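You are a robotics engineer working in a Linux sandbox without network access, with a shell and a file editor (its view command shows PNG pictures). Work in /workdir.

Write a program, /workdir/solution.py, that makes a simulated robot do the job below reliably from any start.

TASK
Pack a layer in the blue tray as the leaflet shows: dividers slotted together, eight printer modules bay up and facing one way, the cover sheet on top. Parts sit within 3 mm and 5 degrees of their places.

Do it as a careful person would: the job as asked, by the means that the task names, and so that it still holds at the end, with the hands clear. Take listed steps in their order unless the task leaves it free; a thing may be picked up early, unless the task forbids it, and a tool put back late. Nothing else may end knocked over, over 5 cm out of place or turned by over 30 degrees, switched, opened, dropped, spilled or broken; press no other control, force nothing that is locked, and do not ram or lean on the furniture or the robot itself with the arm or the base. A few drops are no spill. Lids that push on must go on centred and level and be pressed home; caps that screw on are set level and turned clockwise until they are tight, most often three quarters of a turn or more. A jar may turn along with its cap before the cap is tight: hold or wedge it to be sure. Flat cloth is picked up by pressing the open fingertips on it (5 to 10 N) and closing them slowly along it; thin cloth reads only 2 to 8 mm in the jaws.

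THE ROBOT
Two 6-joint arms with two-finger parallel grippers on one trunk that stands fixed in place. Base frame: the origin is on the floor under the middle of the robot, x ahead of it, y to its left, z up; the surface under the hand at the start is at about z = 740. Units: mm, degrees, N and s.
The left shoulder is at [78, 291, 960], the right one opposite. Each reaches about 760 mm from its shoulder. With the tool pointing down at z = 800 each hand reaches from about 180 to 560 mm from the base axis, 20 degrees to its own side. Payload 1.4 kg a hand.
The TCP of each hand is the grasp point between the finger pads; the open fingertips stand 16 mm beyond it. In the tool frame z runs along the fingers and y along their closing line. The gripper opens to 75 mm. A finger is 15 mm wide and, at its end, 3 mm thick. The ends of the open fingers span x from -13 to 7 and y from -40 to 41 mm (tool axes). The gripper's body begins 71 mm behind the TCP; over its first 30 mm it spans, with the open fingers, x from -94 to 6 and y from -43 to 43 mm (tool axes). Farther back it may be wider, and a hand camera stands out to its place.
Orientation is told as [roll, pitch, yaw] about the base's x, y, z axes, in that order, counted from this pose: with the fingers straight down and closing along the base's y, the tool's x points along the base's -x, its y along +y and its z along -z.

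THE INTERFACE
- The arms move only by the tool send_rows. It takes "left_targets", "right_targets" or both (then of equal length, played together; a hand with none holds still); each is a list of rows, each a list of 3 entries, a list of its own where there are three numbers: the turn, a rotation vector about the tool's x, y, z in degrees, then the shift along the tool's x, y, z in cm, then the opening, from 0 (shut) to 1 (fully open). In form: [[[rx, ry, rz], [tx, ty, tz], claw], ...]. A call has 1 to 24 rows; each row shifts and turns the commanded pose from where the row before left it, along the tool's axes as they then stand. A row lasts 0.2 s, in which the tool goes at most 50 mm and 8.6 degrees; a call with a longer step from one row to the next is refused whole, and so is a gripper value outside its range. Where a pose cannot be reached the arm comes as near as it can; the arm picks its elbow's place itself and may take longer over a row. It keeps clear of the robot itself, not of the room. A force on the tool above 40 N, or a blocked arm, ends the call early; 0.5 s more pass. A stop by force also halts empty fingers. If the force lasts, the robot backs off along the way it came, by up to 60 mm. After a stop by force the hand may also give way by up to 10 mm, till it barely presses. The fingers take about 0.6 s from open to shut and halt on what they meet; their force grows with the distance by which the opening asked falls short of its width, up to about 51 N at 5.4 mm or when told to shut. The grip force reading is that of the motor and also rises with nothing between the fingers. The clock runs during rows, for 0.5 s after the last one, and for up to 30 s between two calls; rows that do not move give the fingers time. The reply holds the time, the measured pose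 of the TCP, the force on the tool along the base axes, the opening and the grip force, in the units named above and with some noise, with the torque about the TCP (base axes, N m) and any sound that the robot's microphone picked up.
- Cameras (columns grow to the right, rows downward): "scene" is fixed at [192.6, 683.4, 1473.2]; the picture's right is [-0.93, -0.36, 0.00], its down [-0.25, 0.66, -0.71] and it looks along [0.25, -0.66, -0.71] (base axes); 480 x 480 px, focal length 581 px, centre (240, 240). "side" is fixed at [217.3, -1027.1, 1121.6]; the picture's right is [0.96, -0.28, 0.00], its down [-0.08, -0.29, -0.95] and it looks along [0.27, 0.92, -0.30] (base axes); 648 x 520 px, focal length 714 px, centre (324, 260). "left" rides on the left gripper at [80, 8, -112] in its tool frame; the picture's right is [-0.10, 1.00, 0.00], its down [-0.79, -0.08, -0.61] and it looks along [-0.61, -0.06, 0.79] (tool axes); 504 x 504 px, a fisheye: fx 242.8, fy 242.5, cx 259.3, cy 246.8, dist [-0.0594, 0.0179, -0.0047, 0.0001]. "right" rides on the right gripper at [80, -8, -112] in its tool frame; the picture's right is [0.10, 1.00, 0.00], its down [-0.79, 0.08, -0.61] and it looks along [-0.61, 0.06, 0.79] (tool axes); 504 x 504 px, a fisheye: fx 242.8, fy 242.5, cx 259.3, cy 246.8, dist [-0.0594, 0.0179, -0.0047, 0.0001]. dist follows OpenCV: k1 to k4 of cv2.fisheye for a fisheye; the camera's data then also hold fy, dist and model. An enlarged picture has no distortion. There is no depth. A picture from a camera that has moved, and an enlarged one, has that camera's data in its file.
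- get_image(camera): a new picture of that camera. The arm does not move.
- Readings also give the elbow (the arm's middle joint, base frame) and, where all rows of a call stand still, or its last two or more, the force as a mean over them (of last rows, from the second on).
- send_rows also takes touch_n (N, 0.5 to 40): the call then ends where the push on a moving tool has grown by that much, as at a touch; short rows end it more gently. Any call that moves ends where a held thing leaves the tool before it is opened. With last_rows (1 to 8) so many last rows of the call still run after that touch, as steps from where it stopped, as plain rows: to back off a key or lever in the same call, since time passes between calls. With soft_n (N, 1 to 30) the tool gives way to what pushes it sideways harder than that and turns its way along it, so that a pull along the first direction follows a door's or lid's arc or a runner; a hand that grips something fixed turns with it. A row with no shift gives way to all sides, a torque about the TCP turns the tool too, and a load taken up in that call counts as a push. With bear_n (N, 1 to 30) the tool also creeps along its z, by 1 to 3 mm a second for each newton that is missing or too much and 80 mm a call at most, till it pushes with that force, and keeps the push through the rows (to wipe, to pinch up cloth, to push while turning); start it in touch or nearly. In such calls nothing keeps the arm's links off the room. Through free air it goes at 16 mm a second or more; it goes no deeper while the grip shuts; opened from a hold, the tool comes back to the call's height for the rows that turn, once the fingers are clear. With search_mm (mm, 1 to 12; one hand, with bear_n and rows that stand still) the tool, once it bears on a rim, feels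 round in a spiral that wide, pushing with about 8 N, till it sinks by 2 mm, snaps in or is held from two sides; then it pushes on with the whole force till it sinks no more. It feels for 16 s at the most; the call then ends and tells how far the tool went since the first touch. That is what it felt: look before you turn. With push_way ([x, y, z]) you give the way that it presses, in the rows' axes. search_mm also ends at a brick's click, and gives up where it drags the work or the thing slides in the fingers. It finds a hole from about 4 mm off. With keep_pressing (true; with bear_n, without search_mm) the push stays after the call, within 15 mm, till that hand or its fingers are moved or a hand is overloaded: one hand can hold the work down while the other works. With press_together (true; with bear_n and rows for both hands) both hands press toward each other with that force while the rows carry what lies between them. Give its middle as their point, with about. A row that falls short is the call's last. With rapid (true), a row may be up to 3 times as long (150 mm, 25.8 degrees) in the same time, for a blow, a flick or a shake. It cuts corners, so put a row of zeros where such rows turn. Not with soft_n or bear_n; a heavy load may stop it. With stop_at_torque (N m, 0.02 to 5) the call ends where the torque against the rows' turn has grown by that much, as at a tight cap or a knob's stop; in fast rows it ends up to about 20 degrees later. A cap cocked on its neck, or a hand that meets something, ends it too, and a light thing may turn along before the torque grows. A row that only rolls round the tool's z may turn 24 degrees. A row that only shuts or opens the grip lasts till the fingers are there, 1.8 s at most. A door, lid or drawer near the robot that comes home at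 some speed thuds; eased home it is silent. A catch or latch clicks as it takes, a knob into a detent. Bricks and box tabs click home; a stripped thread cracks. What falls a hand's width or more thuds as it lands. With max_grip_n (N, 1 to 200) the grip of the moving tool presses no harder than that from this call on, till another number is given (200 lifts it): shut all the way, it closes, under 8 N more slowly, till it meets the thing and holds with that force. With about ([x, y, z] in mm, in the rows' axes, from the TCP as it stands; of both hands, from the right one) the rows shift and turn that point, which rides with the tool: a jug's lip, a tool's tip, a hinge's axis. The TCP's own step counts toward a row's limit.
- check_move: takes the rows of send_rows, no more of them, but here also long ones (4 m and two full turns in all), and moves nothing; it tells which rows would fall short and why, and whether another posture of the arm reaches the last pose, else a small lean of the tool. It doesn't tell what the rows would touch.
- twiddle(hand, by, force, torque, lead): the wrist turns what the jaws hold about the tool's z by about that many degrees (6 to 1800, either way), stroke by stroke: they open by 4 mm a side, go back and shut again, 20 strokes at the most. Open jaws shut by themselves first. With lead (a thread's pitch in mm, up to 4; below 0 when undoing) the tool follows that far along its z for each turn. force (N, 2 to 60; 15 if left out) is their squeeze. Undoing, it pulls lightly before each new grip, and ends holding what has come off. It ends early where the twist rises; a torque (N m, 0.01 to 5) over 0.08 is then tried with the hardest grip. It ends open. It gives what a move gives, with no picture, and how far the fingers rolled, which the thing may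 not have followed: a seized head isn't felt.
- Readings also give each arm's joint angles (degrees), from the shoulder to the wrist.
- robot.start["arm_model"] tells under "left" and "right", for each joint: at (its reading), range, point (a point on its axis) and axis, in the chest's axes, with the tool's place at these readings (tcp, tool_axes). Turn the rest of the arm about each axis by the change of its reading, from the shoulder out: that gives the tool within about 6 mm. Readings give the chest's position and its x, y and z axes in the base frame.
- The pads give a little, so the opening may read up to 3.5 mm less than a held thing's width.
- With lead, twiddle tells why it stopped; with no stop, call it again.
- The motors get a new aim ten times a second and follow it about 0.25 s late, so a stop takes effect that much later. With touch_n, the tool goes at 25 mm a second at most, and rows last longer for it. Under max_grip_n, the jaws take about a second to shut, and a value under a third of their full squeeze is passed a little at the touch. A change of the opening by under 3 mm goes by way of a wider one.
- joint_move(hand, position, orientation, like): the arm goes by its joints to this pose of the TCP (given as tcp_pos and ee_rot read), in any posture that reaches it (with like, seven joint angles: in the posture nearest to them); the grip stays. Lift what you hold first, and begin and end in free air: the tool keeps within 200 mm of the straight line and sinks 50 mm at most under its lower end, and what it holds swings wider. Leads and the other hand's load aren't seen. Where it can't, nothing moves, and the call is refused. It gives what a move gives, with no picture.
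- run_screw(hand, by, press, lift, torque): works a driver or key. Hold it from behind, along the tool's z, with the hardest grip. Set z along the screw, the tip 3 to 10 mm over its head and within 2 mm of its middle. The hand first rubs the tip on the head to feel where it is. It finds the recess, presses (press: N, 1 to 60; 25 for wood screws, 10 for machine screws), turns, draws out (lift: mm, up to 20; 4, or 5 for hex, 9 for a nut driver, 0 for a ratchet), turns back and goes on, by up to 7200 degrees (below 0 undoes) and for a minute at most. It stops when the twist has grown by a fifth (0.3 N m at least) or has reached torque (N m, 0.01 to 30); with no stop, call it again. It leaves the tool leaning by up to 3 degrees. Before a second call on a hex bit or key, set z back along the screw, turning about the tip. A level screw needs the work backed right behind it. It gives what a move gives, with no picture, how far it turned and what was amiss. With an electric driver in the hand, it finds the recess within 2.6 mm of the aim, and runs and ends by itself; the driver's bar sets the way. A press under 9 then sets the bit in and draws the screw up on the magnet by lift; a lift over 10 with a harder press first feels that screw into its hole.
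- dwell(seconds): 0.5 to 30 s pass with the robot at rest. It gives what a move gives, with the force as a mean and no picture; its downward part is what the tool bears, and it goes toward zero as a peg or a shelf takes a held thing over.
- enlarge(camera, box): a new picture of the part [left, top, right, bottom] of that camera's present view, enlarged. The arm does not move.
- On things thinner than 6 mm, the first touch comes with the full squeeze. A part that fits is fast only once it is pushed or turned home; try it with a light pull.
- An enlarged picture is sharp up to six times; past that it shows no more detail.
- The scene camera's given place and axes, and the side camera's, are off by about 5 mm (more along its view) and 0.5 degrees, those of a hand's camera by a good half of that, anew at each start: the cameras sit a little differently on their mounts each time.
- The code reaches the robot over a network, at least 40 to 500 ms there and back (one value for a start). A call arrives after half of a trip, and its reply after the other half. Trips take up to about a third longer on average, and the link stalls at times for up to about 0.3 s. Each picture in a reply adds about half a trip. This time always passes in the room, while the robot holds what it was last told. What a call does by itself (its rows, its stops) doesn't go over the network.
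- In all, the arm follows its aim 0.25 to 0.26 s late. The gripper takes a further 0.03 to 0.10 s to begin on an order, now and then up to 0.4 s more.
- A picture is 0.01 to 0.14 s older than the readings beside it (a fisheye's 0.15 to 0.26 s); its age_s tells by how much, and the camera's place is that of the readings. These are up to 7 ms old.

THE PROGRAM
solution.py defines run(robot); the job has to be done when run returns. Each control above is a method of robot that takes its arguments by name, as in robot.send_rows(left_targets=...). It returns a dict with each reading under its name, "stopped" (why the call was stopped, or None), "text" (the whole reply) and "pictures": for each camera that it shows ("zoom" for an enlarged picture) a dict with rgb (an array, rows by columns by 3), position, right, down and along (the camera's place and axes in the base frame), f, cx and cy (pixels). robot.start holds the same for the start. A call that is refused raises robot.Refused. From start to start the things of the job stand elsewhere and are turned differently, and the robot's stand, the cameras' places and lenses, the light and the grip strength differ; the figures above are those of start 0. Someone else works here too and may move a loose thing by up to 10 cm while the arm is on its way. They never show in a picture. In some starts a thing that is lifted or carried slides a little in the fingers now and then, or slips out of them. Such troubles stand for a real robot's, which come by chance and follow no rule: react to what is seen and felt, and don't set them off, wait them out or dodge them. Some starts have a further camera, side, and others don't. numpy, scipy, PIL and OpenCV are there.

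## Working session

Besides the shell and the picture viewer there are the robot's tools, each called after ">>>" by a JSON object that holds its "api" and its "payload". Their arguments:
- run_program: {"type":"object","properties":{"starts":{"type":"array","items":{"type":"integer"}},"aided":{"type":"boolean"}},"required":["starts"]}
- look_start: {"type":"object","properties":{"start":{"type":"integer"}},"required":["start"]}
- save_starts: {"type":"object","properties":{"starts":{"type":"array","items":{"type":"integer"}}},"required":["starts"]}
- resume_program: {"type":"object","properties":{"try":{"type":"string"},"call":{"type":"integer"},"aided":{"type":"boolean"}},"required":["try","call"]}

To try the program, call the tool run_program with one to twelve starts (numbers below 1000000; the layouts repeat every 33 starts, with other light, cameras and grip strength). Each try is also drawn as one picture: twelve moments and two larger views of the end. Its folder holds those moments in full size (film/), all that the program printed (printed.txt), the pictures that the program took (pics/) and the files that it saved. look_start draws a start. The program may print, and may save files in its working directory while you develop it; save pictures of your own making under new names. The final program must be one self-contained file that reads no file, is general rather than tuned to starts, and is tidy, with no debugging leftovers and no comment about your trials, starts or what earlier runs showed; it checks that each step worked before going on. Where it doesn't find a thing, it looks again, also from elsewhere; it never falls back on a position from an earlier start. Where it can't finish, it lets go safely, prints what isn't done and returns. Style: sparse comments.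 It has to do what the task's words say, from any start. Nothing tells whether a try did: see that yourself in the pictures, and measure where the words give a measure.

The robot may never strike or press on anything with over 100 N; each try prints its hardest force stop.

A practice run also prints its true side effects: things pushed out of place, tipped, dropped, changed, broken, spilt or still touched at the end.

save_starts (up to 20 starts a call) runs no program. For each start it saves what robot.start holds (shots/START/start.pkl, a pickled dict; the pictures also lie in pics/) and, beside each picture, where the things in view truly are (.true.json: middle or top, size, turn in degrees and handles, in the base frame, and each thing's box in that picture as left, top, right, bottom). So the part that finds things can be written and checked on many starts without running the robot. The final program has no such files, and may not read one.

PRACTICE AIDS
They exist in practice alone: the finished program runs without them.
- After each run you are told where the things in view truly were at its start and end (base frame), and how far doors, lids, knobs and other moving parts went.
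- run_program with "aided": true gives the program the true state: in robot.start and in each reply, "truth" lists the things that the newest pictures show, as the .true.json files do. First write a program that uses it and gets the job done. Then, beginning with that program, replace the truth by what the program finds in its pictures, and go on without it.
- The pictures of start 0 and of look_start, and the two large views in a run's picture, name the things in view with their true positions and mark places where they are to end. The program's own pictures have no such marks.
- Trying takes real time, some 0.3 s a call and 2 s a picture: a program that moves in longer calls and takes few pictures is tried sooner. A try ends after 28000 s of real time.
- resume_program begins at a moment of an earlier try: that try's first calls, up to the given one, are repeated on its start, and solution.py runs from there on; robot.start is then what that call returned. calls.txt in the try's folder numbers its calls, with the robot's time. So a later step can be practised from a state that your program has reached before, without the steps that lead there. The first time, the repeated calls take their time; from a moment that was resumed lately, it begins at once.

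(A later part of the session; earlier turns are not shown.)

```bash
cd /workdir; cat dev/strips.py dev/log.py dev/dbg.py dev/lk.py dev/x14.py; cat lg tr
```

```text
from eyes import *  # dev

RIM, SEAT = 22.5, 15.0
SEATS = [frame([0, 0, SEAT])] + [frame([x, 0, SEAT], rz(90)) for x in (0, 82, -82)]
STRIP_IN_HAND = (3, 0.4, 2, 1, 1.5, 0.3)
PINCH_GAUGE = gauge(TIPS, (2.5, 1.2, 1.5, 1.5, 1.5, 0.7))


class Dividers(Scene):
    """Slots the dividers into the tray."""

    def __init__(self, robot):
        super().__init__(robot)
        self.rack, self.shove_left = None, 41.0

    def find_rack(self):
        self.rack = Body(RACK, self.tray.pose @ frame([0, -165, 0]))
        strips = [Body(SHORT if i else LONG, frame([0, 45 - 30 * i, 16]), self.rack) for i in range(4)]
        self.things = [b for b in self.things if b.shape not in (RACK, LONG, SHORT)] + [self.rack] + strips
        self.look_for(self.right, self.rack, TABLE + 13, "rack")
        note("rack", versus(self.rack, "rack"))  # dev

    def plan_divider(self, strip, seat, shove=(0, 0, 0), pull=(0, 0, 0)):
        """The best (merit, grip, lean in the rack) for a divider, were the rack shoved and the tray pulled so."""
        arm, best = self.right, (-99.0, None, 0)
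        spots = (0, -41, 41, -62, 62) if strip.shape is LONG else (-22,)
        for x, tilt, flip in itertools.product(spots, range(-20, 45, 5), (0, 180)):
            grip = frame(R=rz(flip)) @ pinch([x, 0, 1], 0, tilt)
            ends = [frame(pull) @ self.tray.pose @ seat @ frame(R=rz(turned)) @ grip for turned in (0, 180)]
            there = max(comfort(arm, T, lifted(T, 45)) for T in ends)
            for lean in (0, 5, -5, 9, -9, 13, -13) if there > 4 else ():
                T = frame(shove) @ strip.world @ frame(R=rx(lean)) @ grip
                room = min(there, comfort(arm, T, lifted(T, 60)))
                merit = 3 * min(room, 10) + 0.5 * min(room, 25) - 0.25 * abs(tilt - 5) - 0.08 * abs(x + 20) - abs(lean)
                if room > 4 and merit > best[0]:
                    best = merit, grip, lean
                if room >= min(there, 12):
                    break
        return best

    def slide(self, arm, shift):
        """Drags what the fingers hold over the table, aiming beyond by what the wrist gives."""
        goal, lead = frame(shift) @ arm.pose, np.zeros(3)
        for _ in range(3):
            arm.line(frame(lead) @ goal, step=4, free=False)
            left = (goal[:3, 3] - arm.pose[:3, 3]) * [1, 1, 0]
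            note("slide", shift, left)  # dev
            if np.linalg.norm(left) < 4:
                break
            lead = np.clip(lead + left, -25, 25)

    def draw_tray(self):
        """Draws the tray nearer by its wall, where the long divider's seat is beyond the arm's reach."""
        arm, strip = self.right, next(b for b in self.things if b.shape is LONG)
        way = (root("right") - self.tray.pose[:3, 3]) * [1, 1, 0]
        way /= np.linalg.norm(way)
        pull = next((d for d in range(0, 36, 5) if self.plan_divider(strip, SEATS[0], pull=d * way)[0] > 20), 36)
        note("pull", pull)  # dev
        if not pull:
            return
        grips = [frame([x, -70, 0], rz(flip)) @ pinch([0, 0, 13], 0, tilt) for x in (25, 45) for flip in (0, 180) for tilt in (0, 15)]
        grip = max(grips, key=lambda G: comfort(arm, self.tray.pose @ G, lifted(self.tray.pose @ G, 50)))
        arm.jaws(24)
        arm.travel(arm.above(self.tray.pose @ grip))
        if not self.relocate(arm, self.tray, TABLE + 22):
            raise Trouble("the tray was lost from sight")
        arm.line(lifted(self.tray.pose @ grip, 16), self.tray.pose @ grip, step=8)
        arm.jaws(0)
        before = arm.pose
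        if arm.width > 1:
            self.slide(arm, max(pull, 15) * way)
        self.tray.pose = level(arm.pose @ inv(before) @ self.tray.pose, TABLE)
        arm.follow([arm.q], free=False)
        arm.jaws(20)
        arm.line(lifted(arm.pose, 25), free=False)

    def needed_shove(self):
        """How far the rack has to go from the stand for its last divider to come within reach."""
        last = [b for b in self.things if b.on is self.rack][-1]
        shove = 0
        while shove < self.shove_left and self.plan_divider(last, SEATS[-1], shove=(shove, 0, 0))[0] < 22:
            shove += 6
        return min(shove, self.shove_left)

    def pick_divider(self, strip, seat):
        """Pinches a divider and draws it out of the rack."""
        arm, rack = self.right, self.rack
        arm.jaws(OPENING)
        for attempt in range(4):
            _, grip, lean = self.plan_divider(strip, seat)
            if grip is None:
                self.look_for(arm, rack, TABLE + 13, "rack")
                raise Trouble("a divider is out of reach")
            taken, before = frame(R=rx(lean)) @ grip, rack.pose
            arm.travel(lifted(strip.world @ taken, 60))
            if not self.relocate(arm, rack, TABLE + 13):
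                self.look_for(arm, rack, TABLE + 13, "rack")
            elif np.linalg.norm(untwist(inv(before) @ rack.pose)) < 10 and comfort(arm, strip.world @ taken) > 3.5:
                break
        else:
            raise Trouble("the rack does not stay in view")
        arm.jaws(22)
        arm.line(lifted(strip.world @ taken, 18))
        self.study([arm.picture()], {rack: flat(2, 0.7), strip: flat(0.7, 0.3), arm.hand: HAND_SIGMA}, FINE, "strip")
        if strip.shares[1] < 0.5:
            raise Trouble("a divider is not in its slot")
        arm.line(strip.world @ taken, step=6)
        arm.trim(strip.world @ taken, PINCH_GAUGE)
        arm.jaws(0)
        x, _, z, _, pitch, _ = untwist(inv(strip.world @ taken) @ arm.pose)
        note("gripped", arm.width, lean, untwist(inv(strip.world @ taken) @ arm.pose))  # dev
        if not 1.0 < arm.width < 6:
            raise Trouble("a divider was missed")
        arm.grasp(strip, inv(grip @ twist([x, 0, z, 0, pitch, 0])))
        shove = self.needed_shove() if strip.shape is SHORT and any(b.on is rack for b in self.things) else 0
        if shove > 3:
            before, self.shove_left = arm.pose, self.shove_left - shove
            self.slide(arm, np.array([shove, 0, 0]))
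            moved = (arm.pose - before)[:3, 3] * [1, 1, 0]
            self.shove_left += shove - moved[0]
            rack.pose, arm.taken_at = frame(moved) @ rack.pose, arm.pose
        arm.line(strip.world @ lifted(inv(strip.pose), 16), step=6, free=False)

    def both_views(self, body):
        return [self.right.picture(), self.left.picture(np.vstack([self.tray.corners, body.corners]))]

    def watch_divider(self, strip, seat, radii=FINE, tag=""):
        """The strip's lower corners, from their places on the rim above the seat, as both cameras show them."""
        views = self.both_views(strip)
        free = {self.tray: flat(3, 1), self.right.hand: HAND_SIGMA, self.left.hand: WATCHER_SIGMA, strip: STRIP_IN_HAND}
        self.study(views, free, radii, tag)
        if strip.score < 0.5:
            slides = [strip.pose @ twist([x, 0, 0, 0, pitch, 0]) for x in (0, 14, -14) for pitch in (0, 4, -4)]
            self.choose(views, strip, slides, {**free, strip: (6, 0.4, 5, 1, 4, 0.3)}, (12,) + NEAR, strip.score, 0.7, "slid")
        if min(self.tray.shares[1], strip.shares[1]) < 0.5:
            raise Trouble("the divider or the tray was lost from sight")
        note("   ends", tag, self.ends(strip, seat).ravel(), self.tray.shares, strip.shares)  # dev
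        return self.ends(strip, seat)

    def ends(self, strip, seat):
        corners = box(strip.shape.bounds[[0, -1], 0], (0,), (-11,))
        return apply(inv(self.tray.pose @ seat) @ strip.world, corners) - corners - [0, 0, RIM - SEAT + 11]

    def swing(self, strip, seat, joint=1):
        """How the strip's lower corners move, in the seat's axes, per degree of a joint."""
        motion = adjoint(inv(strip.pose)) @ self.right.response()[:, joint]
        corners = box(strip.shape.bounds[[0, -1], 0], (0,), (-11,))
        axes = (inv(self.tray.pose @ seat) @ strip.world)[:3, :3]
        return (motion[:3] + np.cross(np.radians(motion[3:]), corners)) @ axes.T

    def dip(self, strip, seat, end, depth):
        """Lowers an end between its ribs by the shoulder alone, whose path has no scatter, wagging it a little."""
        arm, wag = self.right, min(1.2 / abs(self.swing(strip, seat, 5)[end, 1]), 1.3)
        for attempt in range(2):
            height, rate = self.ends(strip, seat)[end, 2], -self.swing(strip, seat)[end, 2]
            heights = np.linspace(min(height, 1.0), -depth - 2 * attempt, 10)
            arm.follow([arm.q + [0, (height - h) / rate, 0, 0, 0, wag * s]
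                        for h, s in zip(heights, (0, 1, 1, -1, -1, 1, 1, -1, -1, 0))], free=False)
            ends = self.watch_divider(strip, seat, NEAR, "dip")[:end + 1]
            if np.abs(ends[:, 1]).max() > 2.5 or ends[0, 0] > 2.8 or ends[end, 2] > 0 > ends[0, 0] + 0.3:
                return False
            if ends[:, 2].max() < -3.2:
                return True
        return False

    def enter_near(self, strip, seat, inset):
        """Tilts the strip and dips its near end between the ribs, inset from the wall."""
        arm, half, hover = self.right, strip.shape.bounds[-1, 0], 3.0
        corner, pitch = frame([-half, 0, -11]), math.degrees(5.5 / half)
        for attempt in range(5):
            motion = self.swing(strip, seat)[0]
            slant = motion[:2] / motion[2]
            place = frame([inset - half + (hover + 1) * slant[0], hover * slant[1], RIM - SEAT + hover], ry(-pitch))
            goal = self.tray.pose @ seat @ place @ inv(corner) @ inv(strip.pose)
            scale = gauge(strip.pose @ corner @ frame(R=ry(pitch)), (0.8, 0.7, 1.6, 2.5, pitch / 6, pitch / 10), slant)
            note("   steer", inset, slant, scale @ untwist(inv(arm.pose) @ goal))  # dev
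            if attempt and np.abs(scale @ untwist(inv(arm.pose) @ goal)).max() < 1.3:
                break
            arm.trim(goal, scale)
            self.watch_divider(strip, seat, tag="steer")
        return self.dip(strip, seat, 0, 7.0)

    def enter_far(self, strip, seat):
        """Slides the near end up to the wall, brings the far end over its ribs, and dips it."""
        half = strip.shape.bounds[-1, 0]
        for attempt in range(4):
            (near, far), motion = self.ends(strip, seat), self.swing(strip, seat)
            slant = motion[1, :2] / motion[1, 2]
            gap, aside = np.array([near[0], far[1]]) - slant * far[2]
            push = gap + 1.8 if gap > (0.3 if attempt else -0.8) else 0.0
            if push == 0 and abs(aside) < 1.0 and far[2] > 0:
                break
            rise = np.clip(far[2], 2, 5) - far[2]
            tolerance = np.array([0.9, 0.5, 1.3, 2.5, 35 / half, 25 / half])
            turns = np.degrees([0, -(rise + 0.5 * (near[2] + 6)), -aside + slant[1] * rise]) / (2 * half)
            miss = np.r_[-push, -aside, rise, turns] / tolerance
            self.right.nudge(miss, gauge(strip.pose @ frame([half, 0, -11]), tolerance, slant), free=False)
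            if self.watch_divider(strip, seat, tag="align")[0, 2] > -2:
                return False
        return self.dip(strip, seat, 1, 8.0)

    def post_watcher(self, place, azimuth):
        """Brings the left camera to where it sees the tray's ends and a place in it from the side."""
        for elevation in (38, 50, 30):
            self.vantage(self.left, place[:3, 3], 380, elevation, azimuth, beside=True)
            self.left.picture()
            view = self.left.picture(self.tray.corners, 0.1)
            if self.choose([view], self.tray, [self.tray.pose], {self.tray: flat(3, 1), self.left.hand: WATCHER_SIGMA}, WIDE, 0.4):
                return
        self.look_for(self.left, self.tray, TABLE + 22, "tray")
        raise Trouble("the tray was lost from sight")

    def seat_divider(self, strip, seat):
        arm, inset = self.right, 1.1
        for attempt in range(3):
            turns = [seat @ frame(R=rz(a)) for a in (0, 180)]
            seat, before = max(turns, key=lambda S: comfort(arm, self.tray.pose @ S @ inv(strip.pose))), self.tray.pose
            arm.travel(self.tray.pose @ seat @ frame([0, 0, 36]) @ inv(strip.pose))
            if not self.relocate(arm, self.tray, TABLE + 22, least=0.2) or self.tray.shares[1] < 0.6:
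                self.look_for(arm, self.tray, TABLE + 22, "tray")
            elif np.linalg.norm(untwist(inv(before) @ self.tray.pose)) < 15:
                break
        self.post_watcher(self.tray.pose @ seat, 138 if strip.shape is LONG else 120)
        if self.swing(strip, seat)[:, 0].mean() > 0:
            seat, strip.pose = seat @ frame(R=rz(180)), strip.pose @ frame(R=rz(180))
        for attempt in range(8):
            self.watch_divider(strip, seat, NEAR, "over")
            if not self.enter_near(strip, seat, inset):
                x, y, z = self.ends(strip, seat)[0]
                inset += 0.9 if z > -1.5 and x < 1.5 else -0.7 if x > 2.5 else 0
                note("TRY", NAMES[id(strip.shape)][0] + "0")  # dev
            elif self.enter_far(strip, seat):
                arm.line(self.tray.pose @ seat @ frame([0, 0, -2.5]) @ inv(strip.pose), step=3, free=False)
                ends = self.watch_divider(strip, seat, NEAR, "down") + [0, 0, RIM - SEAT + 11]
                note("TRY", NAMES[id(strip.shape)][0] + "2")  # dev
                if np.abs(ends).max() < 2.5:
                    return seat
            else: note("TRY", NAMES[id(strip.shape)][0] + "1")  # dev
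            arm.line(lifted(arm.pose, 7 - self.ends(strip, seat)[:, 2].min()), step=5, free=False)
        raise Trouble("a divider does not go in")

    def place_divider(self, index):
        arm = self.right
        if arm.held is None:
            strips = [b for b in self.things if b.on is self.rack and b.shape is (SHORT if index else LONG)]
            if not strips:
                raise Trouble("a divider is missing from the rack")
            self.pick_divider(strips[0], SEATS[index])
        strip = arm.held
        seat = self.seat_divider(strip, SEATS[index])
        arm.release(16, self.tray)
        strip.pose = seat
        arm.line(lifted(arm.pose, 30), step=8, free=False)
        note("left", in_tray("divider"))  # dev
import pickle, os, time as _time
import numpy as np, cv2
np.set_printoptions(precision=2, suppress=True, linewidth=200)
_DEV = dict(n=0, robot=None, calls=0, clock=0, t0=_time.time(), truth=None, cap=2300, troubles=[])
def note(*a):
    with open('log.txt', 'a') as f:
        print('[%d %.0f]' % (_DEV['calls'], _DEV['clock']), *[round(x, 2) if isinstance(x, float) else x for x in a], file=f)
class Spy:
    def __init__(s, r): s._r = r; _DEV['start'] = r.start; s.start = r.start; s.Refused = r.Refused; _DEV['truth'] = r.start.get('truth')
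    def __getattr__(s, k):
        f = getattr(s._r, k)
        def call(**a):
            if _DEV['clock'] > _DEV['cap'] or _time.time() - _DEV['t0'] > _DEV['cap'] * 2.1: raise RuntimeError('dev cap')
            _DEV['calls'] += 1
            r = f(**a); _DEV['clock'] = r.get('clock', _DEV['clock'])
            if r.get('truth'): _DEV['truth'] = r['truth']
            if 'sound' in r.get('text', '').lower() or 'thud' in r.get('text', '') : note('SOUND', [l for l in r['text'].splitlines() if 'sound' in l.lower() or 'thud' in l])
            return r
        return call
def keep(tag, views, bodies, before, free, measured, radii, **state):
    os.makedirs('looks', exist_ok=True); _DEV['n'] += 1
    allb = []
    for b in list(bodies) + [v.camera for v in views] + list(free):
        for c in b.lineage():
            if c not in allb: allb.append(c)
    pics = [dict(v.pic, cam=allb.index(v.camera), mat=v.mat, rgb=cv2.imencode('.jpg', np.asarray(v.pic['rgb'])[..., ::-1], [1, 98, cv2.IMWRITE_JPEG_SAMPLING_FACTOR, cv2.IMWRITE_JPEG_SAMPLING_FACTOR_444])[1]) for v in views]
    B = [dict(name=NAMES.get(id(b.shape)), pose=b.pose, before=before.get(b, b.pose), on=allb.index(b.on) if b.on else None, sigma=free.get(b), measured=b in measured, shaded=b.shaded, drawn=b in bodies) for b in allb]
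    pickle.dump(dict(tag=tag, pics=pics, bodies=B, radii=radii, truth=_DEV['truth'], call=_DEV['calls'], **state), open('looks/%03d_%s.pkl' % (_DEV['n'], tag), 'wb'))
    return _DEV['n']
def trace(*a):
    with open('moves.pkl', 'ab') as f: pickle.dump(a, f)
def truths(name): return [t for t in _DEV['truth'] or [] if name in t['name']]
def _T(t): return frame(t['centre'], rz(t['yaw']))
def versus(b, name):
    ts = truths(name)
    if not ts: return ''
    W = b.world; t = min(ts, key=lambda t: np.linalg.norm(W[:3, 3] - t['centre']))
    return 'vs truth %s yaw %.1f tilt %s' % (W[:3, 3] - t['centre'], (yaw_of(W) - t['yaw'] + 90) % 180 - 90, t['tilt'])
def in_tray(name):
    tr = truths('layer tray')
    if not tr: return ''
    T = frame(np.subtract(tr[0]['centre'], [0, 0, 11]), rz(tr[0]['yaw'] % 180 - 180))
    return ' '.join('%s/%d/%d' % (apply(inv(T), t['centre']).round(0), wrap(t['yaw'] - yaw_of(T)), t['tilt']) for t in truths(name) if np.all(np.abs(apply(inv(T), t['centre'])[:2]) < (175, 80)))
def dev_trouble(r): _DEV['troubles'].append(r)
def dev_end():
    tr = truths('layer tray'); txt = ''
    if tr:
        T = frame(np.subtract(tr[0]['centre'], [0, 0, 11]), rz(tr[0]['yaw'] % 180 - 180))
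        for name, places in (('divider', SEATS), ('printer', CELLS), ('cover sheet', [COVER_SEAT])):
            e = [min(np.linalg.norm(apply(inv(T), t['centre']) - P[:3, 3]) for P in places) for t in truths(name)]
            txt += ' %s %s' % (name[0].upper(), np.array([x for x in e if x < 40]).round(1))
    print('t %d wall %d troubles %d' % (_DEV['clock'], _time.time() - _DEV['t0'], len(_DEV['troubles'])), txt)
_STATE = None
def save_state(job, i):
    table = []; ids = {}
    def enc(o):
        if isinstance(o, Shape): return ('@shape', NAMES[id(o)])
        if o is job.robot: return ('@robot',)
        if isinstance(o, View): return ('@view', o.mat)
        if isinstance(o, (Body, Arm, Scene, Floor)):
            if id(o) not in ids:
                ids[id(o)] = k = len(table); table.append(None)
                table[k] = (type(o).__name__, {a: enc(v) for a, v in vars(o).items() if a != 'reply'})
            return ('@obj', ids[id(o)])
        if isinstance(o, set): return ('@set', [enc(v) for v in o])
        if isinstance(o, (list, tuple)): return [enc(v) for v in o]
        if isinstance(o, dict): return {k: enc(v) for k, v in o.items()}
        return o
    enc(job); os.makedirs('states', exist_ok=True)
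    import zlib
    lens = {a.side: {k: v for k, v in a.lens.pic.items() if k != 'rgb'} for a in job.arms}
    open('states/%02d_call%d.z' % (i, _DEV['calls']), 'wb').write(zlib.compress(pickle.dumps((i, table, lens))))
def load_state(robot):
    import zlib, base64
    i, table, lens = pickle.loads(zlib.decompress(base64.b64decode(_STATE)))
    objs = [object.__new__(globals()[n]) for n, _ in table]
    shapes = {v: next(o for o in list(globals().values()) + list(FINGERS.values()) if id(o) == k) for k, v in NAMES.items()}
    def dec(o):
        if isinstance(o, tuple) and o[0] == '@set': return {dec(v) for v in o[1]}
        if isinstance(o, tuple): return shapes[o[1]] if o[0] == '@shape' else robot if o[0] == '@robot' else o[1] if o[0] == '@view' else objs[o[1]]
        if isinstance(o, list): return [dec(v) for v in o]
        if isinstance(o, dict): return {k: dec(v) for k, v in o.items()}
        return o
    for o, (_, d) in zip(objs, table): vars(o).update({k: dec(v) for k, v in d.items()})
    for a in objs[0].arms: a.lens = View(dict(lens[a.side], rgb=np.zeros((504, 504, 3))), a.camera, a.lens)
    return objs[0], i
def dev_begin(robot):
    if _STATE: return load_state(robot)
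    return Job(robot), 0
def dev_crash():
    import traceback; note(traceback.format_exc()); print('CRASH', traceback.format_exc()[-300:])
def dev_skip(job, i): return False
import sys;sys.path.insert(0,'/workdir/dev');sys.path.insert(0,'/workdir')
import pickle,time,glob,json
from vis import *
from mont import mont
np.set_printoptions(precision=2,suppress=True,linewidth=170)
import shapes as _sh
SH={v:next(o for o in list(vars(_sh).values())+list(_sh.FINGERS.values()) if id(o)==k) for k,v in _sh.NAMES.items()}
def draw(view,bodies,scale=2,crop=None,gamma=0.8,only=None):
    im=cv2.resize((255*(view.rgb[...,::-1]/255)**gamma).astype(np.uint8),None,fx=scale,fy=scale,interpolation=cv2.INTER_CUBIC)
    placed=[(b.shape,inv(view.camera.world)@b.world) for b in bodies]
    for b,(s,T) in zip(bodies,placed):
        if only is not None and b not in only: continue
        p,uv,n,k,reach=outline(view,b,placed,2000)
        if not len(p): continue
        sh,ok,w=match_edges(view,uv,n,k,np.maximum(1.2*view.f[0]/reach,2))
        good=ok&(np.abs(sh)<np.maximum(1,.6*view.f[0]/reach))
        for u,g in zip(uv,good):
            cv2.circle(im,tuple(((u+.5)*scale*16-8).round().astype(int)),16,(0,255,0) if g else (0,0,255),-1,cv2.LINE_AA,4)
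    if crop is not None:
        c=[int(max(0,x)*scale) for x in crop];im=im[c[1]:c[3],c[0]:c[2]]
    return im
def rundir(run):
    if '_' in run and 'start' not in run: run='%03d_start%s'%(int(run.split('_')[0]),run.split('_')[1])
    return '/workdir/runs/'+run
def load(run,n,which='pose'):
    d=pickle.load(open(glob.glob(f'{rundir(run)}/looks/{n:03d}_*.pkl')[0],'rb'))
    B=[Body(SH.get(b['name']),b[which]) for b in d['bodies']]
    for b,r in zip(B,d['bodies']): b.on=None if r['on'] is None else B[r['on']];b.name=r['name'];b.shaded=r.get('shaded',False)
    d['all']=B;d['drawn']=[b for b,r in zip(B,d['bodies']) if r['drawn']];d['measured']=[b for b,r in zip(B,d['bodies']) if r['measured']]
    d['free']={b:r['sigma'] for b,r in zip(B,d['bodies']) if r['sigma'] is not None}
    d['views']=[View(dict(p,rgb=cv2.imdecode(p['rgb'],1)[...,::-1]),B[p['cam']],p['mat']) for p in d['pics']]
    return d
def refit(d,radii=None): fit(d['views'],d['drawn'],d['measured'],d['free'],radii or d['radii'])
def show(run,ns,cols=3,h=504,out='m.png',scale=2,crop=None,bare=False,which='pose',again=False,view=None,every=False):
    ims=[]
    for n in ns:
        d=load(run,n,'before' if again else which)
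        if again: refit(d);print(n,[(b.name,b.shares) for b in d['measured']])
        for i,v in enumerate(d['views']):
            if view is not None and i!=view: continue
            im=draw(v,[] if bare else d['drawn'],scale,crop,only=None if every else d['measured'])
            cv2.putText(im,'%d %s'%(n,d['tag']),(8,34),0,1.1,(0,255,255),2);ims.append(im)
    mont(out,ims,cols,h)
if __name__=='__main__':
    a=[x for x in sys.argv[2:] if x.isdigit()];o=dict(x.split('=') for x in sys.argv[2:] if '=' in x)
    show(sys.argv[1],[int(x) for x in a],**{k:eval(v) for k,v in o.items()})
"""python dev/lk.py run call... : looks made at these calls"""
import sys;sys.path.insert(0,'/workdir/dev')
from dbg import *
import re
def at(run,call,k=-1):
    L=[int(m.group(1)) for l in open(rundir(run)+'/log.txt') for m in [re.match(r'\[%d \d+\] look (\d+)'%call,l)] if m];return L[k]
if __name__=='__main__':
    o={k:eval(v) for k,v in(x.split('=') for x in sys.argv[1:] if '=' in x)};ims=[]
    for a in sys.argv[1:]:
        if '=' in a: continue
        run,*calls=a.split(':')
        for c in calls:
            c=c.split('.');n=at(run,int(c[0]),int(c[1]) if len(c)>1 else 0);d=load(run,n)
            for i,v in enumerate(d['views']):
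                if o.get('view',i)!=i and len(d['views'])>1: continue
                im=draw(v,[] if o.get('bare') else d['drawn'],2,o.get('crop'),only=d['measured']);cv2.putText(im,'%s %s %d %s'%(run,c[0],n,d['tag']),(8,34),0,1.1,(0,255,255),2);ims.append(im)
    mont('m.png',ims,o.get('cols',3),o.get('h',640))
"""packed measurements per cell, with the truth"""
import sys,re,numpy as np
run=sys.argv[1]
C=[(x,y) for y in(35,-35) for x in(123,41,-41,-123)]
for s in sys.argv[2:]:
    L=open(f'/workdir/runs/{run}_start{s}/log.txt').read().split('\n');print('==',s)
    out={i:[] for i in range(8)};tray=None;phase=''
    for l in L:
        if 'STEP check' in l: phase='c'
        m=re.match(r'\s+TRAY \[(.*?)\]',l)
        if m: tray=min(map(float,m.group(1).split()[:2]))
        m=re.match(r'\[(\d+) \d+\] MOVE (\d)',l)
        if m and out[int(m.group(2))]: out[int(m.group(2))].append('REDO')
        m=re.match(r'\[(\d+) \d+\]\s+packed (\d) \[(.*?)\] moved \[(.*?)\] \[(.*?)\] (.*)',l)
        if m:
            i=int(m.group(2));v=[float(x) for x in m.group(3).split()];sc=min(map(float,m.group(5).split()[:2]))
            T=[(np.array([float(x) for x in a.split()]),int(b)) for a,b,c in re.findall(r'\[(.*?)\]/(-?\d+)/(\d+)',m.group(6))]
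            t=min(T,key=lambda t:np.linalg.norm(t[0][:2]-C[i])) if T else None
            out[i].append('%s%s(%.1f %.1f %.0f|%.2f %.2f|%s)'%(phase,m.group(1),v[0],v[1],v[5],sc,tray,'%d %d %d'%(*(t[0][:2]-C[i]),t[1]) if t else ''))
    for i in out: print(' ',i,*out[i][:5])
#!/bin/bash
# lg run start from-pattern [n]
grep -v '^      [A-Z]' runs/0$1_start$2/log.txt | grep -v '] look ' | grep -v nudge | sed -n "/$3/,\$p" | sed 's/  */ /g; s/\[ /[/g; s/ \]/]/g' | cut -c1-${W:-170} | head -${4:-60}
#!/bin/bash
# tr run start call-from call-to
awk -v a=$3 -v b=$4 '/^\[[0-9]+ /{n=substr($1,2)+0} n>=a && n<=b' runs/0$1_start$2/log.txt | grep -v '^      [A-Z]' | grep -v '] look ' | grep -v '^left_\|^right_\|^chest\|^right joints\|^left joints' | sed 's/  */ /g; s/\[ /[/g; s/ \]/]/g' | cut -c1-${W:-210}
```

```bash
cd /workdir; python dev/x14.py 032 241 234 253 237 244 261 | cut -c1-260
```

```text
== 241
  0 265(-1.6 -1.4 1|0.93 0.91|-2 0 1) c600(-1.0 -1.8 1|0.97 0.87|-1 -1 1) c647(-1.0 -1.6 1|0.97 0.86|-1 -1 1) c680(-1.0 -1.7 1|0.97 0.88|-1 -1 1) c710(-1.0 -1.7 1|0.97 0.88|0 -1 1)
  1 313(1.0 0.2 0|0.95 0.91|1 1 0) c602(1.6 -0.2 0|0.97 0.88|1 1 0) c649(1.5 0.1 0|0.97 0.89|1 1 0) c682(1.6 -0.1 0|0.97 0.88|1 1 0) c712(1.6 -0.1 0|0.97 0.90|2 1 0)
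  2 348(4.1 -0.9 -0|0.77 0.87|5 0 0) REDO 377(1.6 -0.4 0|0.95 0.93|1 -1 0) c611(1.6 -0.7 0|0.97 0.65|1 -1 0) c659(1.6 -0.4 0|0.95 0.70|1 -1 0)
  3 422(1.1 -0.5 -1|0.79 0.79|0 -1 -1) c615(0.8 -5.5 -1|0.95 0.29|0 -1 -1) REDO REDO REDO
  4 447(1.1 -1.1 -0|0.97 0.91|1 -1 0) c604(1.0 -1.1 -0|0.97 0.86|1 -1 0) c651(1.0 -1.2 -0|0.97 0.86|1 -1 0) c684(1.0 -1.2 -0|0.97 0.85|1 -1 0) c714(1.0 -1.2 -0|0.97 0.86|2 -1 0)
  5 495(-0.4 0.1 0|0.96 0.72|-1 0 1) c606(-0.1 0.1 1|0.97 0.85|-1 0 1) c653(-0.1 0.1 1|0.93 0.81|-1 0 1) c686(-0.1 0.1 1|0.91 0.82|-1 0 1) c716(-0.1 0.1 1|0.89 0.86|0 0 1)
  6 543(0.5 -0.6 -0|0.87 0.70|0 0 0) c617(0.8 -7.1 -0|0.81 0.22|0 0 0) c665(4.0 -6.6 1|0.79 0.78|0 0 0) c694(1.0 -0.5 -0|0.97 0.69|0 0 0) c724(1.0 -0.4 0|0.98 0.68|1 0 0)
  7 596(-0.6 -1.5 -0|0.95 0.66|-1 -2 0) c623(-0.5 -1.3 0|0.92 0.90|-1 -2 0) c667(-1.1 -1.0 0|0.64 0.82|-1 -2 0) c696(-0.5 -1.3 0|0.92 0.84|-1 -2 0) c726(-0.6 -1.3 0|0.94 0.78|0 -2 0)
== 234
  0 308(0.2 0.1 0|0.96 0.84|0 1 1) c686(0.2 -0.5 1|0.96 0.85|-1 1 1) c736(0.1 -0.4 1|0.96 0.89|-1 1 1) c775(0.1 -0.2 0|0.97 0.84|-1 1 1) c811(-0.2 -0.2 0|0.97 0.82|-1 1 1)
  1 354(0.4 -1.1 1|0.91 0.90|0 0 1) c693(0.4 -1.6 1|0.93 0.73|0 0 1) c738(6.9 -1.1 1|0.75 0.79|0 0 1) REDO REDO
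  2 390(-2.8 -1.8 -1|0.81 0.92|-4 -2 0) REDO 419(0.6 0.1 0|0.81 0.95|0 0 1) c701(0.4 -0.9 0|0.96 0.65|0 0 1) c747(0.3 -0.4 -0|0.96 0.72|0 0 1)
  3 445(0.7 -1.1 -0|0.89 0.84|1 -1 0) c703(1.3 -2.3 -0|0.83 0.76|1 -1 0) REDO
  4 505(-4.0 -1.2 1|0.82 0.91|1 0 0) REDO 536(2.9 -2.5 0|0.90 0.93|0 -1 1) REDO 547(-0.2 -2.2 1|0.81 0.81|0 -1 1)
  5 592(-1.1 -0.1 0|0.96 0.76|-1 1 1) c697(-0.9 -0.1 0|0.97 0.65|-1 1 1) c742(-0.6 -0.1 0|0.86 0.77|-1 1 1) c781(-0.6 -0.2 0|0.86 0.77|-1 1 1) c815(-0.8 -0.1 0|0.87 0.80|-1 2 1)
  6 648(0.1 0.0 0|0.92 0.66|0 1 1) c705(0.4 0.1 0|0.97 0.60|0 1 1) c749(0.4 0.1 0|0.97 0.68|0 1 1) c787(0.4 0.1 0|0.97 0.67|0 1 1) c821(0.1 0.1 0|0.97 0.72|0 1 1)
  7 682(0.2 -1.6 -0|0.79 0.63|2 -2 0) c707(1.4 -1.7 -0|0.91 0.79|2 -2 0) c751(1.4 -1.5 -0|0.91 0.83|2 -2 0) c789(1.4 -1.6 -0|0.90 0.81|2 -2 0) c823(0.8 -1.8 -0|0.80 0.88|2 -2 0)
== 253
  0 281(-0.7 0.9 0|0.93 0.89|-2 1 0) c507(-0.8 0.9 0|0.90 0.76|-2 1 0) c538(-0.8 1.0 0|0.90 0.74|-2 1 0) c568(-0.8 0.9 1|0.90 0.72|-1 0 0)
  1 310(-0.0 0.2 1|0.95 0.78|0 0 1) c509(-0.3 0.0 1|0.96 0.79|0 0 1) c540(-0.2 0.1 1|0.97 0.75|0 0 1) c570(-0.1 0.1 1|0.96 0.72|0 0 1)
  2 339(-0.5 -1.0 0|0.80 0.88|-1 -1 0) c519(-0.6 -1.1 0|0.96 0.82|-1 -1 0) c548(-0.6 -1.1 0|0.96 0.78|-1 -1 0) c579(-0.6 -1.1 0|0.96 0.76|-1 -1 0)
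  3 364(0.3 1.0 -0|0.95 0.89|0 1 0) c521(-3.7 1.2 -0|0.93 0.80|0 1 0) REDO c550(-4.7 1.1 0|0.93 0.78|0 1 0) REDO
  4 394(-1.2 0.4 1|0.97 0.92|-2 1 1) c511(-1.3 0.3 1|0.83 0.72|-2 1 1) c542(-1.2 0.3 1|0.95 0.74|-2 1 1) c572(-1.1 0.3 1|0.95 0.70|-2 1 1)
  5 421(0.4 -0.3 0|0.96 0.77|0 0 0) c513(0.3 -0.4 0|0.97 0.79|0 0 0) c544(0.5 -0.4 0|0.97 0.76|0 0 0) c574(0.6 -0.4 0|0.96 0.72|0 0 0)
  6 467(0.6 0.4 -0|0.90 0.63|1 1 0) c523(0.6 0.4 -0|0.95 0.82|1 1 0) c552(0.6 0.4 -0|0.95 0.79|1 1 0) c583(0.6 0.5 -0|0.96 0.77|1 1 0)
  7 503(0.2 -0.1 0|0.93 0.98|0 0 0) c525(0.2 -0.3 0|0.80 0.76|0 0 0) c554(0.2 -0.3 0|0.86 0.74|0 0 0) c585(0.2 -0.2 0|0.88 0.71|0 0 0)
== 237
  0 328(-0.1 0.7 0|0.95 0.84|0 1 0) c673(0.3 0.5 0|0.95 0.78|1 0 0) c704(0.4 0.9 1|0.89 0.65|1 0 0)
  1 355(1.2 1.3 -1|0.97 0.84|1 1 -1) c675(-3.3 1.1 -0|0.90 0.77|2 1 -1) REDO c706(1.8 1.6 -0|0.97 0.76|2 2 -1)
  2 384(1.0 -0.4 1|0.96 0.96|1 -1 0) c683(1.1 -0.7 1|0.97 0.85|2 -1 0) c714(1.1 -0.7 1|0.97 0.81|2 -1 0)
  3 416(0.3 -0.3 -0|0.96 0.86|0 1 -1) c685(0.9 -0.2 -0|0.92 0.86|1 0 -1) c716(-3.0 -0.2 -1|0.93 0.81|1 0 -1) REDO c749(0.6 -0.4 -1|0.91 0.87|2 0 -1)
  4 459(2.4 0.3 1|0.94 0.69|2 -1 0) REDO 484(0.1 0.1 -0|0.89 0.73|0 -1 -1) c677(0.1 0.2 -0|0.95 0.78|0 -1 -1) c708(0.0 0.2 -0|0.95 0.76|0 -1 -1)
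  5 548(-0.3 1.8 -1|0.90 0.78|-1 2 -2) c679(0.1 2.0 -1|0.97 0.70|-1 2 -2) c710(-0.3 1.8 -1|0.94 0.70|-1 2 -2)
  6 590(-0.3 2.2 -0|0.89 0.74|0 2 -1) REDO 621(0.2 0.2 -0|0.94 0.65|0 0 -1) c687(0.1 0.2 -0|0.97 0.85|0 0 -1) c718(0.1 0.2 -0|0.97 0.80|0 0 -1)
  7 669(1.2 0.6 0|0.90 0.83|1 1 0) c689(1.6 0.8 0|0.91 0.81|1 1 0) c720(1.6 0.8 0|0.91 0.77|1 1 0)
== 244
  0 284(-0.7 -0.1 0|0.93 0.81|-1 -1 0) c599(-0.9 -0.1 0|0.97 0.78|-1 -1 0)
  1 321(-1.1 -0.1 -0|0.63 0.78|1 0 0) c601(2.5 -0.1 0|0.80 0.79|1 0 0) REDO c642(1.1 2.0 0|0.90 0.81|2 2 0)
  2 356(-1.1 0.9 1|0.95 0.97|-1 1 1) c610(-0.8 1.0 1|0.94 0.78|-1 1 1)
  3 380(-0.6 0.2 -0|0.93 0.85|0 1 0) c612(-0.5 0.5 0|0.93 0.82|0 1 0)
  4 423(-0.2 -1.2 1|0.93 0.91|0 -2 0) c603(-0.3 -1.1 1|0.97 0.75|0 -2 0)
  5 473(1.8 0.5 -0|0.95 0.73|2 0 -1) c605(2.0 0.5 -0|0.95 0.67|2 0 -1)
  6 549(0.1 1.0 -1|0.95 0.63|0 1 -1) c614(0.4 1.0 -1|0.97 0.70|0 1 -1)
  7 595(-0.2 1.3 -1|0.94 0.88|0 2 -2) c616(-0.1 1.2 -1|0.80 0.78|0 2 -2)
== 261
  0 298(-0.7 0.7 1|0.95 0.93|0 1 0) c708(-0.8 0.9 1|0.97 0.82|-1 0 0)
  1 329(-0.5 -0.4 -1|0.98 0.91|0 0 -1) c710(-0.3 -0.0 -1|0.83 0.83|0 0 -1)
  2 361(0.9 2.0 -1|0.84 0.93|2 2 -1) REDO 387(-1.0 0.3 -0|0.92 0.93|0 1 0) c723(-0.2 -0.6 0|0.70 0.86|0 1 0)
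  3 419(0.1 -0.4 -1|0.91 0.93|1 0 -1) c725(0.6 0.4 -1|0.93 0.94|1 0 -1)
  4 461(0.5 -0.1 1|0.87 0.79|0 -1 0) c712(0.5 0.4 1|0.97 0.80|0 -1 0)
  5 511(-3.1 0.1 1|0.79 0.78|2 1 1) REDO 522(-3.1 0.2 1|0.81 0.81|2 1 1) REDO 535(1.1 2.9 -1|0.97 0.78|1 4 -1)
  6 610(0.4 0.3 0|0.72 0.80|0 1 0) c727(0.9 0.4 0|0.90 0.77|0 0 0)
  7 676(-6.1 -0.5 0|0.85 0.88|-1 0 0) REDO 704(0.8 -0.2 -0|0.96 0.80|1 1 -1) c729(1.2 0.3 -0|0.90 0.93|1 1 -1)
```

```bash
cd /workdir; cat dev/kin.py | sed -n 1,201p | grep -v '^$' | head -190
```

```text
import collections
import itertools
import math
import time
import numpy as np
import cv2
from scipy.spatial import ConvexHull
from scipy.spatial.transform import Rotation
DOWN = np.diag([-1.0, 1.0, -1.0])
def rx(a):
    c, s = math.cos(math.radians(a)), math.sin(math.radians(a))
    return np.array([[1, 0, 0], [0, c, -s], [0, s, c]])
def ry(a):
    c, s = math.cos(math.radians(a)), math.sin(math.radians(a))
    return np.array([[c, 0, s], [0, 1, 0], [-s, 0, c]])
def rz(a):
    c, s = math.cos(math.radians(a)), math.sin(math.radians(a))
    return np.array([[c, -s, 0], [s, c, 0], [0, 0, 1]])
def frame(p=(0, 0, 0), R=None):
    T = np.eye(4)
    T[:3, 3] = p
    if R is not None:
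        T[:3, :3] = R
    return T
def inv(T):
    return frame(-T[:3, :3].T @ T[:3, 3], T[:3, :3].T)
def apply(T, pts):
    return np.asarray(pts, float) @ T[:3, :3].T + T[:3, 3]
def rotvec(R):
    axis = np.array([R[2, 1] - R[1, 2], R[0, 2] - R[2, 0], R[1, 0] - R[0, 1]]) / 2
    sine, cosine = math.sqrt(axis @ axis), (np.trace(R) - 1) / 2
    if cosine < -0.99:
        return np.degrees(Rotation.from_matrix(R).as_rotvec())
    return axis * math.degrees(math.atan2(sine, cosine) / max(sine, 1e-12))
def turn(v):
    return cv2.Rodrigues(np.radians(np.asarray(v, float)))[0]
def twist(v):
    return frame(v[:3], turn(v[3:]))
def untwist(T):
    return np.r_[T[:3, 3], rotvec(T[:3, :3])]
def adjoint(T):
    """Turns a twist (mm, degrees) in the frame T into one in T's parent."""
    R = T[:3, :3]
    return np.block([[R, np.radians(np.cross(T[:3, 3], R.T)).T], [np.zeros((3, 3)), R]])
def between(A, B, s):
    return frame(A[:3, 3] + s * (B[:3, 3] - A[:3, 3]), A[:3, :3] @ turn(s * rotvec(A[:3, :3].T @ B[:3, :3])))
def lifted(T, dz):
    return frame([0, 0, dz]) @ T
def level(T, z):
    return frame([T[0, 3], T[1, 3], z], rz(yaw_of(T)))
def pointing(p, yaw=0.0, tilt=0.0, lean=0.0):
    """A tool frame: turned by yaw, tilted about the closing line (away from the camera), leant across it."""
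    return frame(p, rz(yaw) @ ry(-tilt) @ rx(lean) @ DOWN)
def box(x, y, z):
    return np.array([(a, b, c) for a in x for b in y for c in z], float)
def ramp(x, low, high):
    return np.clip((x - low) / (high - low), 0, 1)
def wrap(a):
    return (a + 180.0) % 360.0 - 180.0
def yaw_of(T):
    return math.degrees(math.atan2(T[1, 0], T[0, 0]))
def rpy_frame(p, rpy):
    return frame(p, rz(rpy[2]) @ ry(rpy[1]) @ rx(rpy[0]) @ DOWN)
UPPER, FORE, FORE_ANGLE, WRIST = 264.0, math.hypot(245, 60), math.degrees(math.atan2(60, 245)), 74.0
TCP_FROM_WRIST = np.array([44.0, 0.0, 166.3])
Q_LOW = np.array([-110.0, -25, 14, -88, -88, -118])
Q_HIGH = np.array([110.0, 118, 175, 88, 88, 118])
def root(side):
    return np.array([60.0, 300.0 if side == "left" else -300.0, 960.0])
def chain(side, q):
    """Shoulder, elbow, wrist joint, wrist centre and tool frame for joint angles q."""
    R1 = rz(q[0])
    shoulder = root(side) + R1 @ [20.0, 0, 0]
    elbow = shoulder + R1 @ ry(q[1]) @ [0, 0, UPPER]
    joint4 = elbow + R1 @ ry(q[1] + q[2] - 90) @ [245.0, 0, 60.0]
    R4 = R1 @ ry(q[1] + q[2] + q[3] - 180)
    wrist = joint4 + R4 @ [0, 0, -WRIST]
    R = R4 @ rx(q[4]) @ rz(q[5]) @ DOWN
    return shoulder, elbow, joint4, wrist, frame(wrist + R @ TCP_FROM_WRIST, R)
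def fk(side, q):
    return chain(side, q)[4]
def ik(side, T):
    """Joint angles for a tool frame, or None beyond the arm's length; limits are not applied."""
    w = T[:3, 3] - T[:3, :3] @ TCP_FROM_WRIST - root(side)
    q1 = math.degrees(math.atan2(w[1], w[0]))
    M = rz(-q1) @ T[:3, :3] @ DOWN
    pitch = math.atan2(M[0, 2], M[2, 2])
    q5 = -math.degrees(math.asin(max(-1.0, min(1.0, M[1, 2]))))
    q6 = math.degrees(math.atan2(M[1, 0], M[1, 1]))
    r = math.hypot(w[0], w[1]) - 20.0 + WRIST * math.sin(pitch)
    h = w[2] + WRIST * math.cos(pitch)
    c = (r * r + h * h - UPPER ** 2 - FORE ** 2) / (2 * UPPER * FORE)
    if abs(c) > 1:
        return None
    bend = math.acos(c)
    q2 = math.degrees(math.atan2(r, h) - math.atan2(FORE * math.sin(bend), UPPER + FORE * c))
    q3 = math.degrees(bend) + FORE_ANGLE
    return np.array([q1, q2, q3, wrap(math.degrees(pitch) + 180 - q2 - q3), q5, q6])
def margin(q):
    return -1.0 if q is None else float(min((q - Q_LOW).min(), (Q_HIGH - q).min()))
HAND_BALLS = np.array([(-8, 0, 21, 44), (-21, 0, -24, 71), (-28, 0, -53, 83), (-79, 0, -76, 78), (-44, 0, -170, 77),
                       (84, 0, -129, 36)], float)
def stand_gap(side, T):
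    """How far a hand stays outside the zone round the robot's stand in which it would be held back."""
    x, y, z = apply(T, HAND_BALLS[:, :3]).T
    plate = np.array([x - 141, np.abs(y) - 405, z - 851, 777 - z])
    column = np.array([np.hypot(x - root(side)[0], y - root(side)[1]) - 35, z - 980])
    mast = np.array([np.hypot(x, y) - 70])
    gaps = [np.linalg.norm(np.maximum(d, 0), axis=0) + np.minimum(d.max(0), 0) for d in (plate, column, mast)]
    return float((np.min(gaps, 0) - HAND_BALLS[:, 3]).min())
def skeleton(side, q):
    shoulder, elbow, joint4, wrist, T = chain(side, q)
    links = [np.linspace(a, b, 5)[1:] for a, b in ((shoulder, elbow), (elbow, joint4))]
    return np.vstack(links + [apply(T, HAND_BALLS[:, :3])])
def apart(a, b):
    return float(np.linalg.norm(a[:, None] - b, axis=2).min())
def jacobian(side, q):
    """Tool shift (mm) and turn (degrees), base axes, per degree of each joint."""
    shoulder, elbow, joint4, wrist, T = chain(side, q)
    R1 = rz(q[0])
    R4 = R1 @ ry(q[1] + q[2] + q[3] - 180)
    axes = np.array([[0, 0, 1.0], R1[:, 1], R1[:, 1], R1[:, 1], R4[:, 0], -T[:3, 2]])
    points = np.array([root(side), shoulder, elbow, joint4, wrist, wrist])
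    return np.vstack([np.radians(np.cross(axes, T[:3, 3] - points)).T, axes.T])
def read_joints(side, reply):
    """Joint angles, refined with the finer TCP reading."""
    a = reply[side + "_joint angles"]
    s = -1.0 if side == "left" else 1.0
    q = np.array([s * a[0], a[1], a[3], a[4], -s * (a[5] - 90), -s * a[6]])
    T = fk(side, q)
    M = rpy_frame(reply[side + "_tcp_pos"], reply[side + "_ee_rot"])
    w = np.array([0.4] * 3 + [1.0] * 3)
    A = np.vstack([jacobian(side, q) * w[:, None], np.eye(6)])
    b = np.r_[np.r_[M[:3, 3] - T[:3, 3], rotvec(M[:3, :3] @ T[:3, :3].T)] * w, np.zeros(6)]
    return q + np.linalg.lstsq(A, b, rcond=None)[0]
```

```bash
cd /workdir; python dev/lk.py 32_234:738.-1:505.-1:536.-1 32_253:521.-1 32_237:675.-1:716.-1 32_261:511.-1:676.-1 32_244:601.-1 view=1 cols=3 h=560; ./tr 32 234 736 738; grep -A4 '^\[738 ' runs/032_start234/log.txt | cut -c1-200
```

```text
[736 1309] packed 0 [0.12 -0.37 -0.04 0.03 -0.02 0.75] moved [-0.04 0.12] [0.96 0.99 0.99] [-121. -37. 20.]/0/0 [-41. 35. 20.]/1/0 [40. -34. 20.]/1/0 [41. 35. 20.]/1/0 [-123. 36. 74.]/-2/3 [123. -36. 20.]/1/0 [
[738 1309] packed 1 [6.87 -1.08 0.01 0.06 -0. 0.57] moved [6.51 0.39] [0.75 0.86 0.88] [-121. -37. 20.]/0/0 [-41. 35. 20.]/1/0 [40. -34. 20.]/1/0 [41. 35. 20.]/1/0 [-123. 36. 75.]/-2/3 [123. -36. 20.]/1/0 [122.
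[738 1309] look 281 packed 
      MODULE [0.5  0.96 0.97]/50 moved [ 0.    0.1   0.    0.03  0.01 -0.34] sd [3.   0.47 0.3  0.49 0.5  0.96] 
      TRAY [0.79 0.95 0.9 ]/666 moved [-0.31  0.04  0.   -0.   -0.   -0.05] sd [1.36 1.41 0.   0.   0.   0.29] 
      PALM [0. 0. 0.]/0 moved [ 0.06 -0.08  0.32 -0.23 -0.28  0.02] sd [1.33 1.34 0.42 0.12 0.21 0.28]
[738 1309] look 282 packed 
      MODULE [0.75 0.86 0.88]/70 moved [ 2.51  0.33  0.01  0.03 -0.01 -0.15] sd [0.36 0.45 0.3  0.49 0.49 1.43] 
      TRAY [0.8  0.85 0.9 ]/555 moved [-0.15  0.42  0.   -0.   -0.   -0.14] sd [1.36 1.4  0.   0.   0.   0.29] 
      PALM [0. 0. 0.]/0 moved [ 0.14 -0.03  0.23 -0.15 -0.28 -0.  ] sd [1.33 1.34 0.43 0.12 0.17 0.28]
[738 1309] look 283 packed 
      MODULE [0.59 0.94 0.95]/58 moved [ 1.23  0.03 -0.    0.01 -0.02  0.05] sd [0.54 0.48 0.3  0.49 0.49 0.92] 
      TRAY [0.79 0.94 0.9 ]/665 moved [-0.06  0.01  0.   -0.   -0.    0.02] sd [1.36 1.41 0.   0.   0.   0.29] 
      PALM [0. 0. 0.]/0 moved [ 0.03 -0.02  0.22 -0.04 -0.1   0.01] sd [1.33 1.34 0.42 0.12 0.2  0.28]
[738 1309]    packed 1 [ 6.87 -1.08  0.01  0.06 -0.    0.57] moved [6.51 0.39] [0.75 0.86 0.88] [-121.  -37.   20.]/0/0 [-41.  35.  20.]/1/0 [ 40. -34.  20.]/1/0 [41. 35. 20.]/1/0 [-123.   36.   75.]/
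[740 1309] look 284 packed 
      MODULE [0.97 0.98 0.98]/221 moved [ 0.31 -0.07 -0.03  0.1   0.01  0.11] sd [0.13 0.2  0.26 0.45 0.45 0.37] 
      TRAY [0.87 0.84 0.86]/633 moved [ 0.31 -0.1  -0.    0.    0.    0.19] sd [1.36 1.4  0.   0.   0.   0.29] 
      PALM [0. 0. 0.]/0 moved [-0.11  0.08 -0.66  0.36  0.17 -0.02] sd [1.33 1.34 0.33 0.09 0.16 0.28]
```

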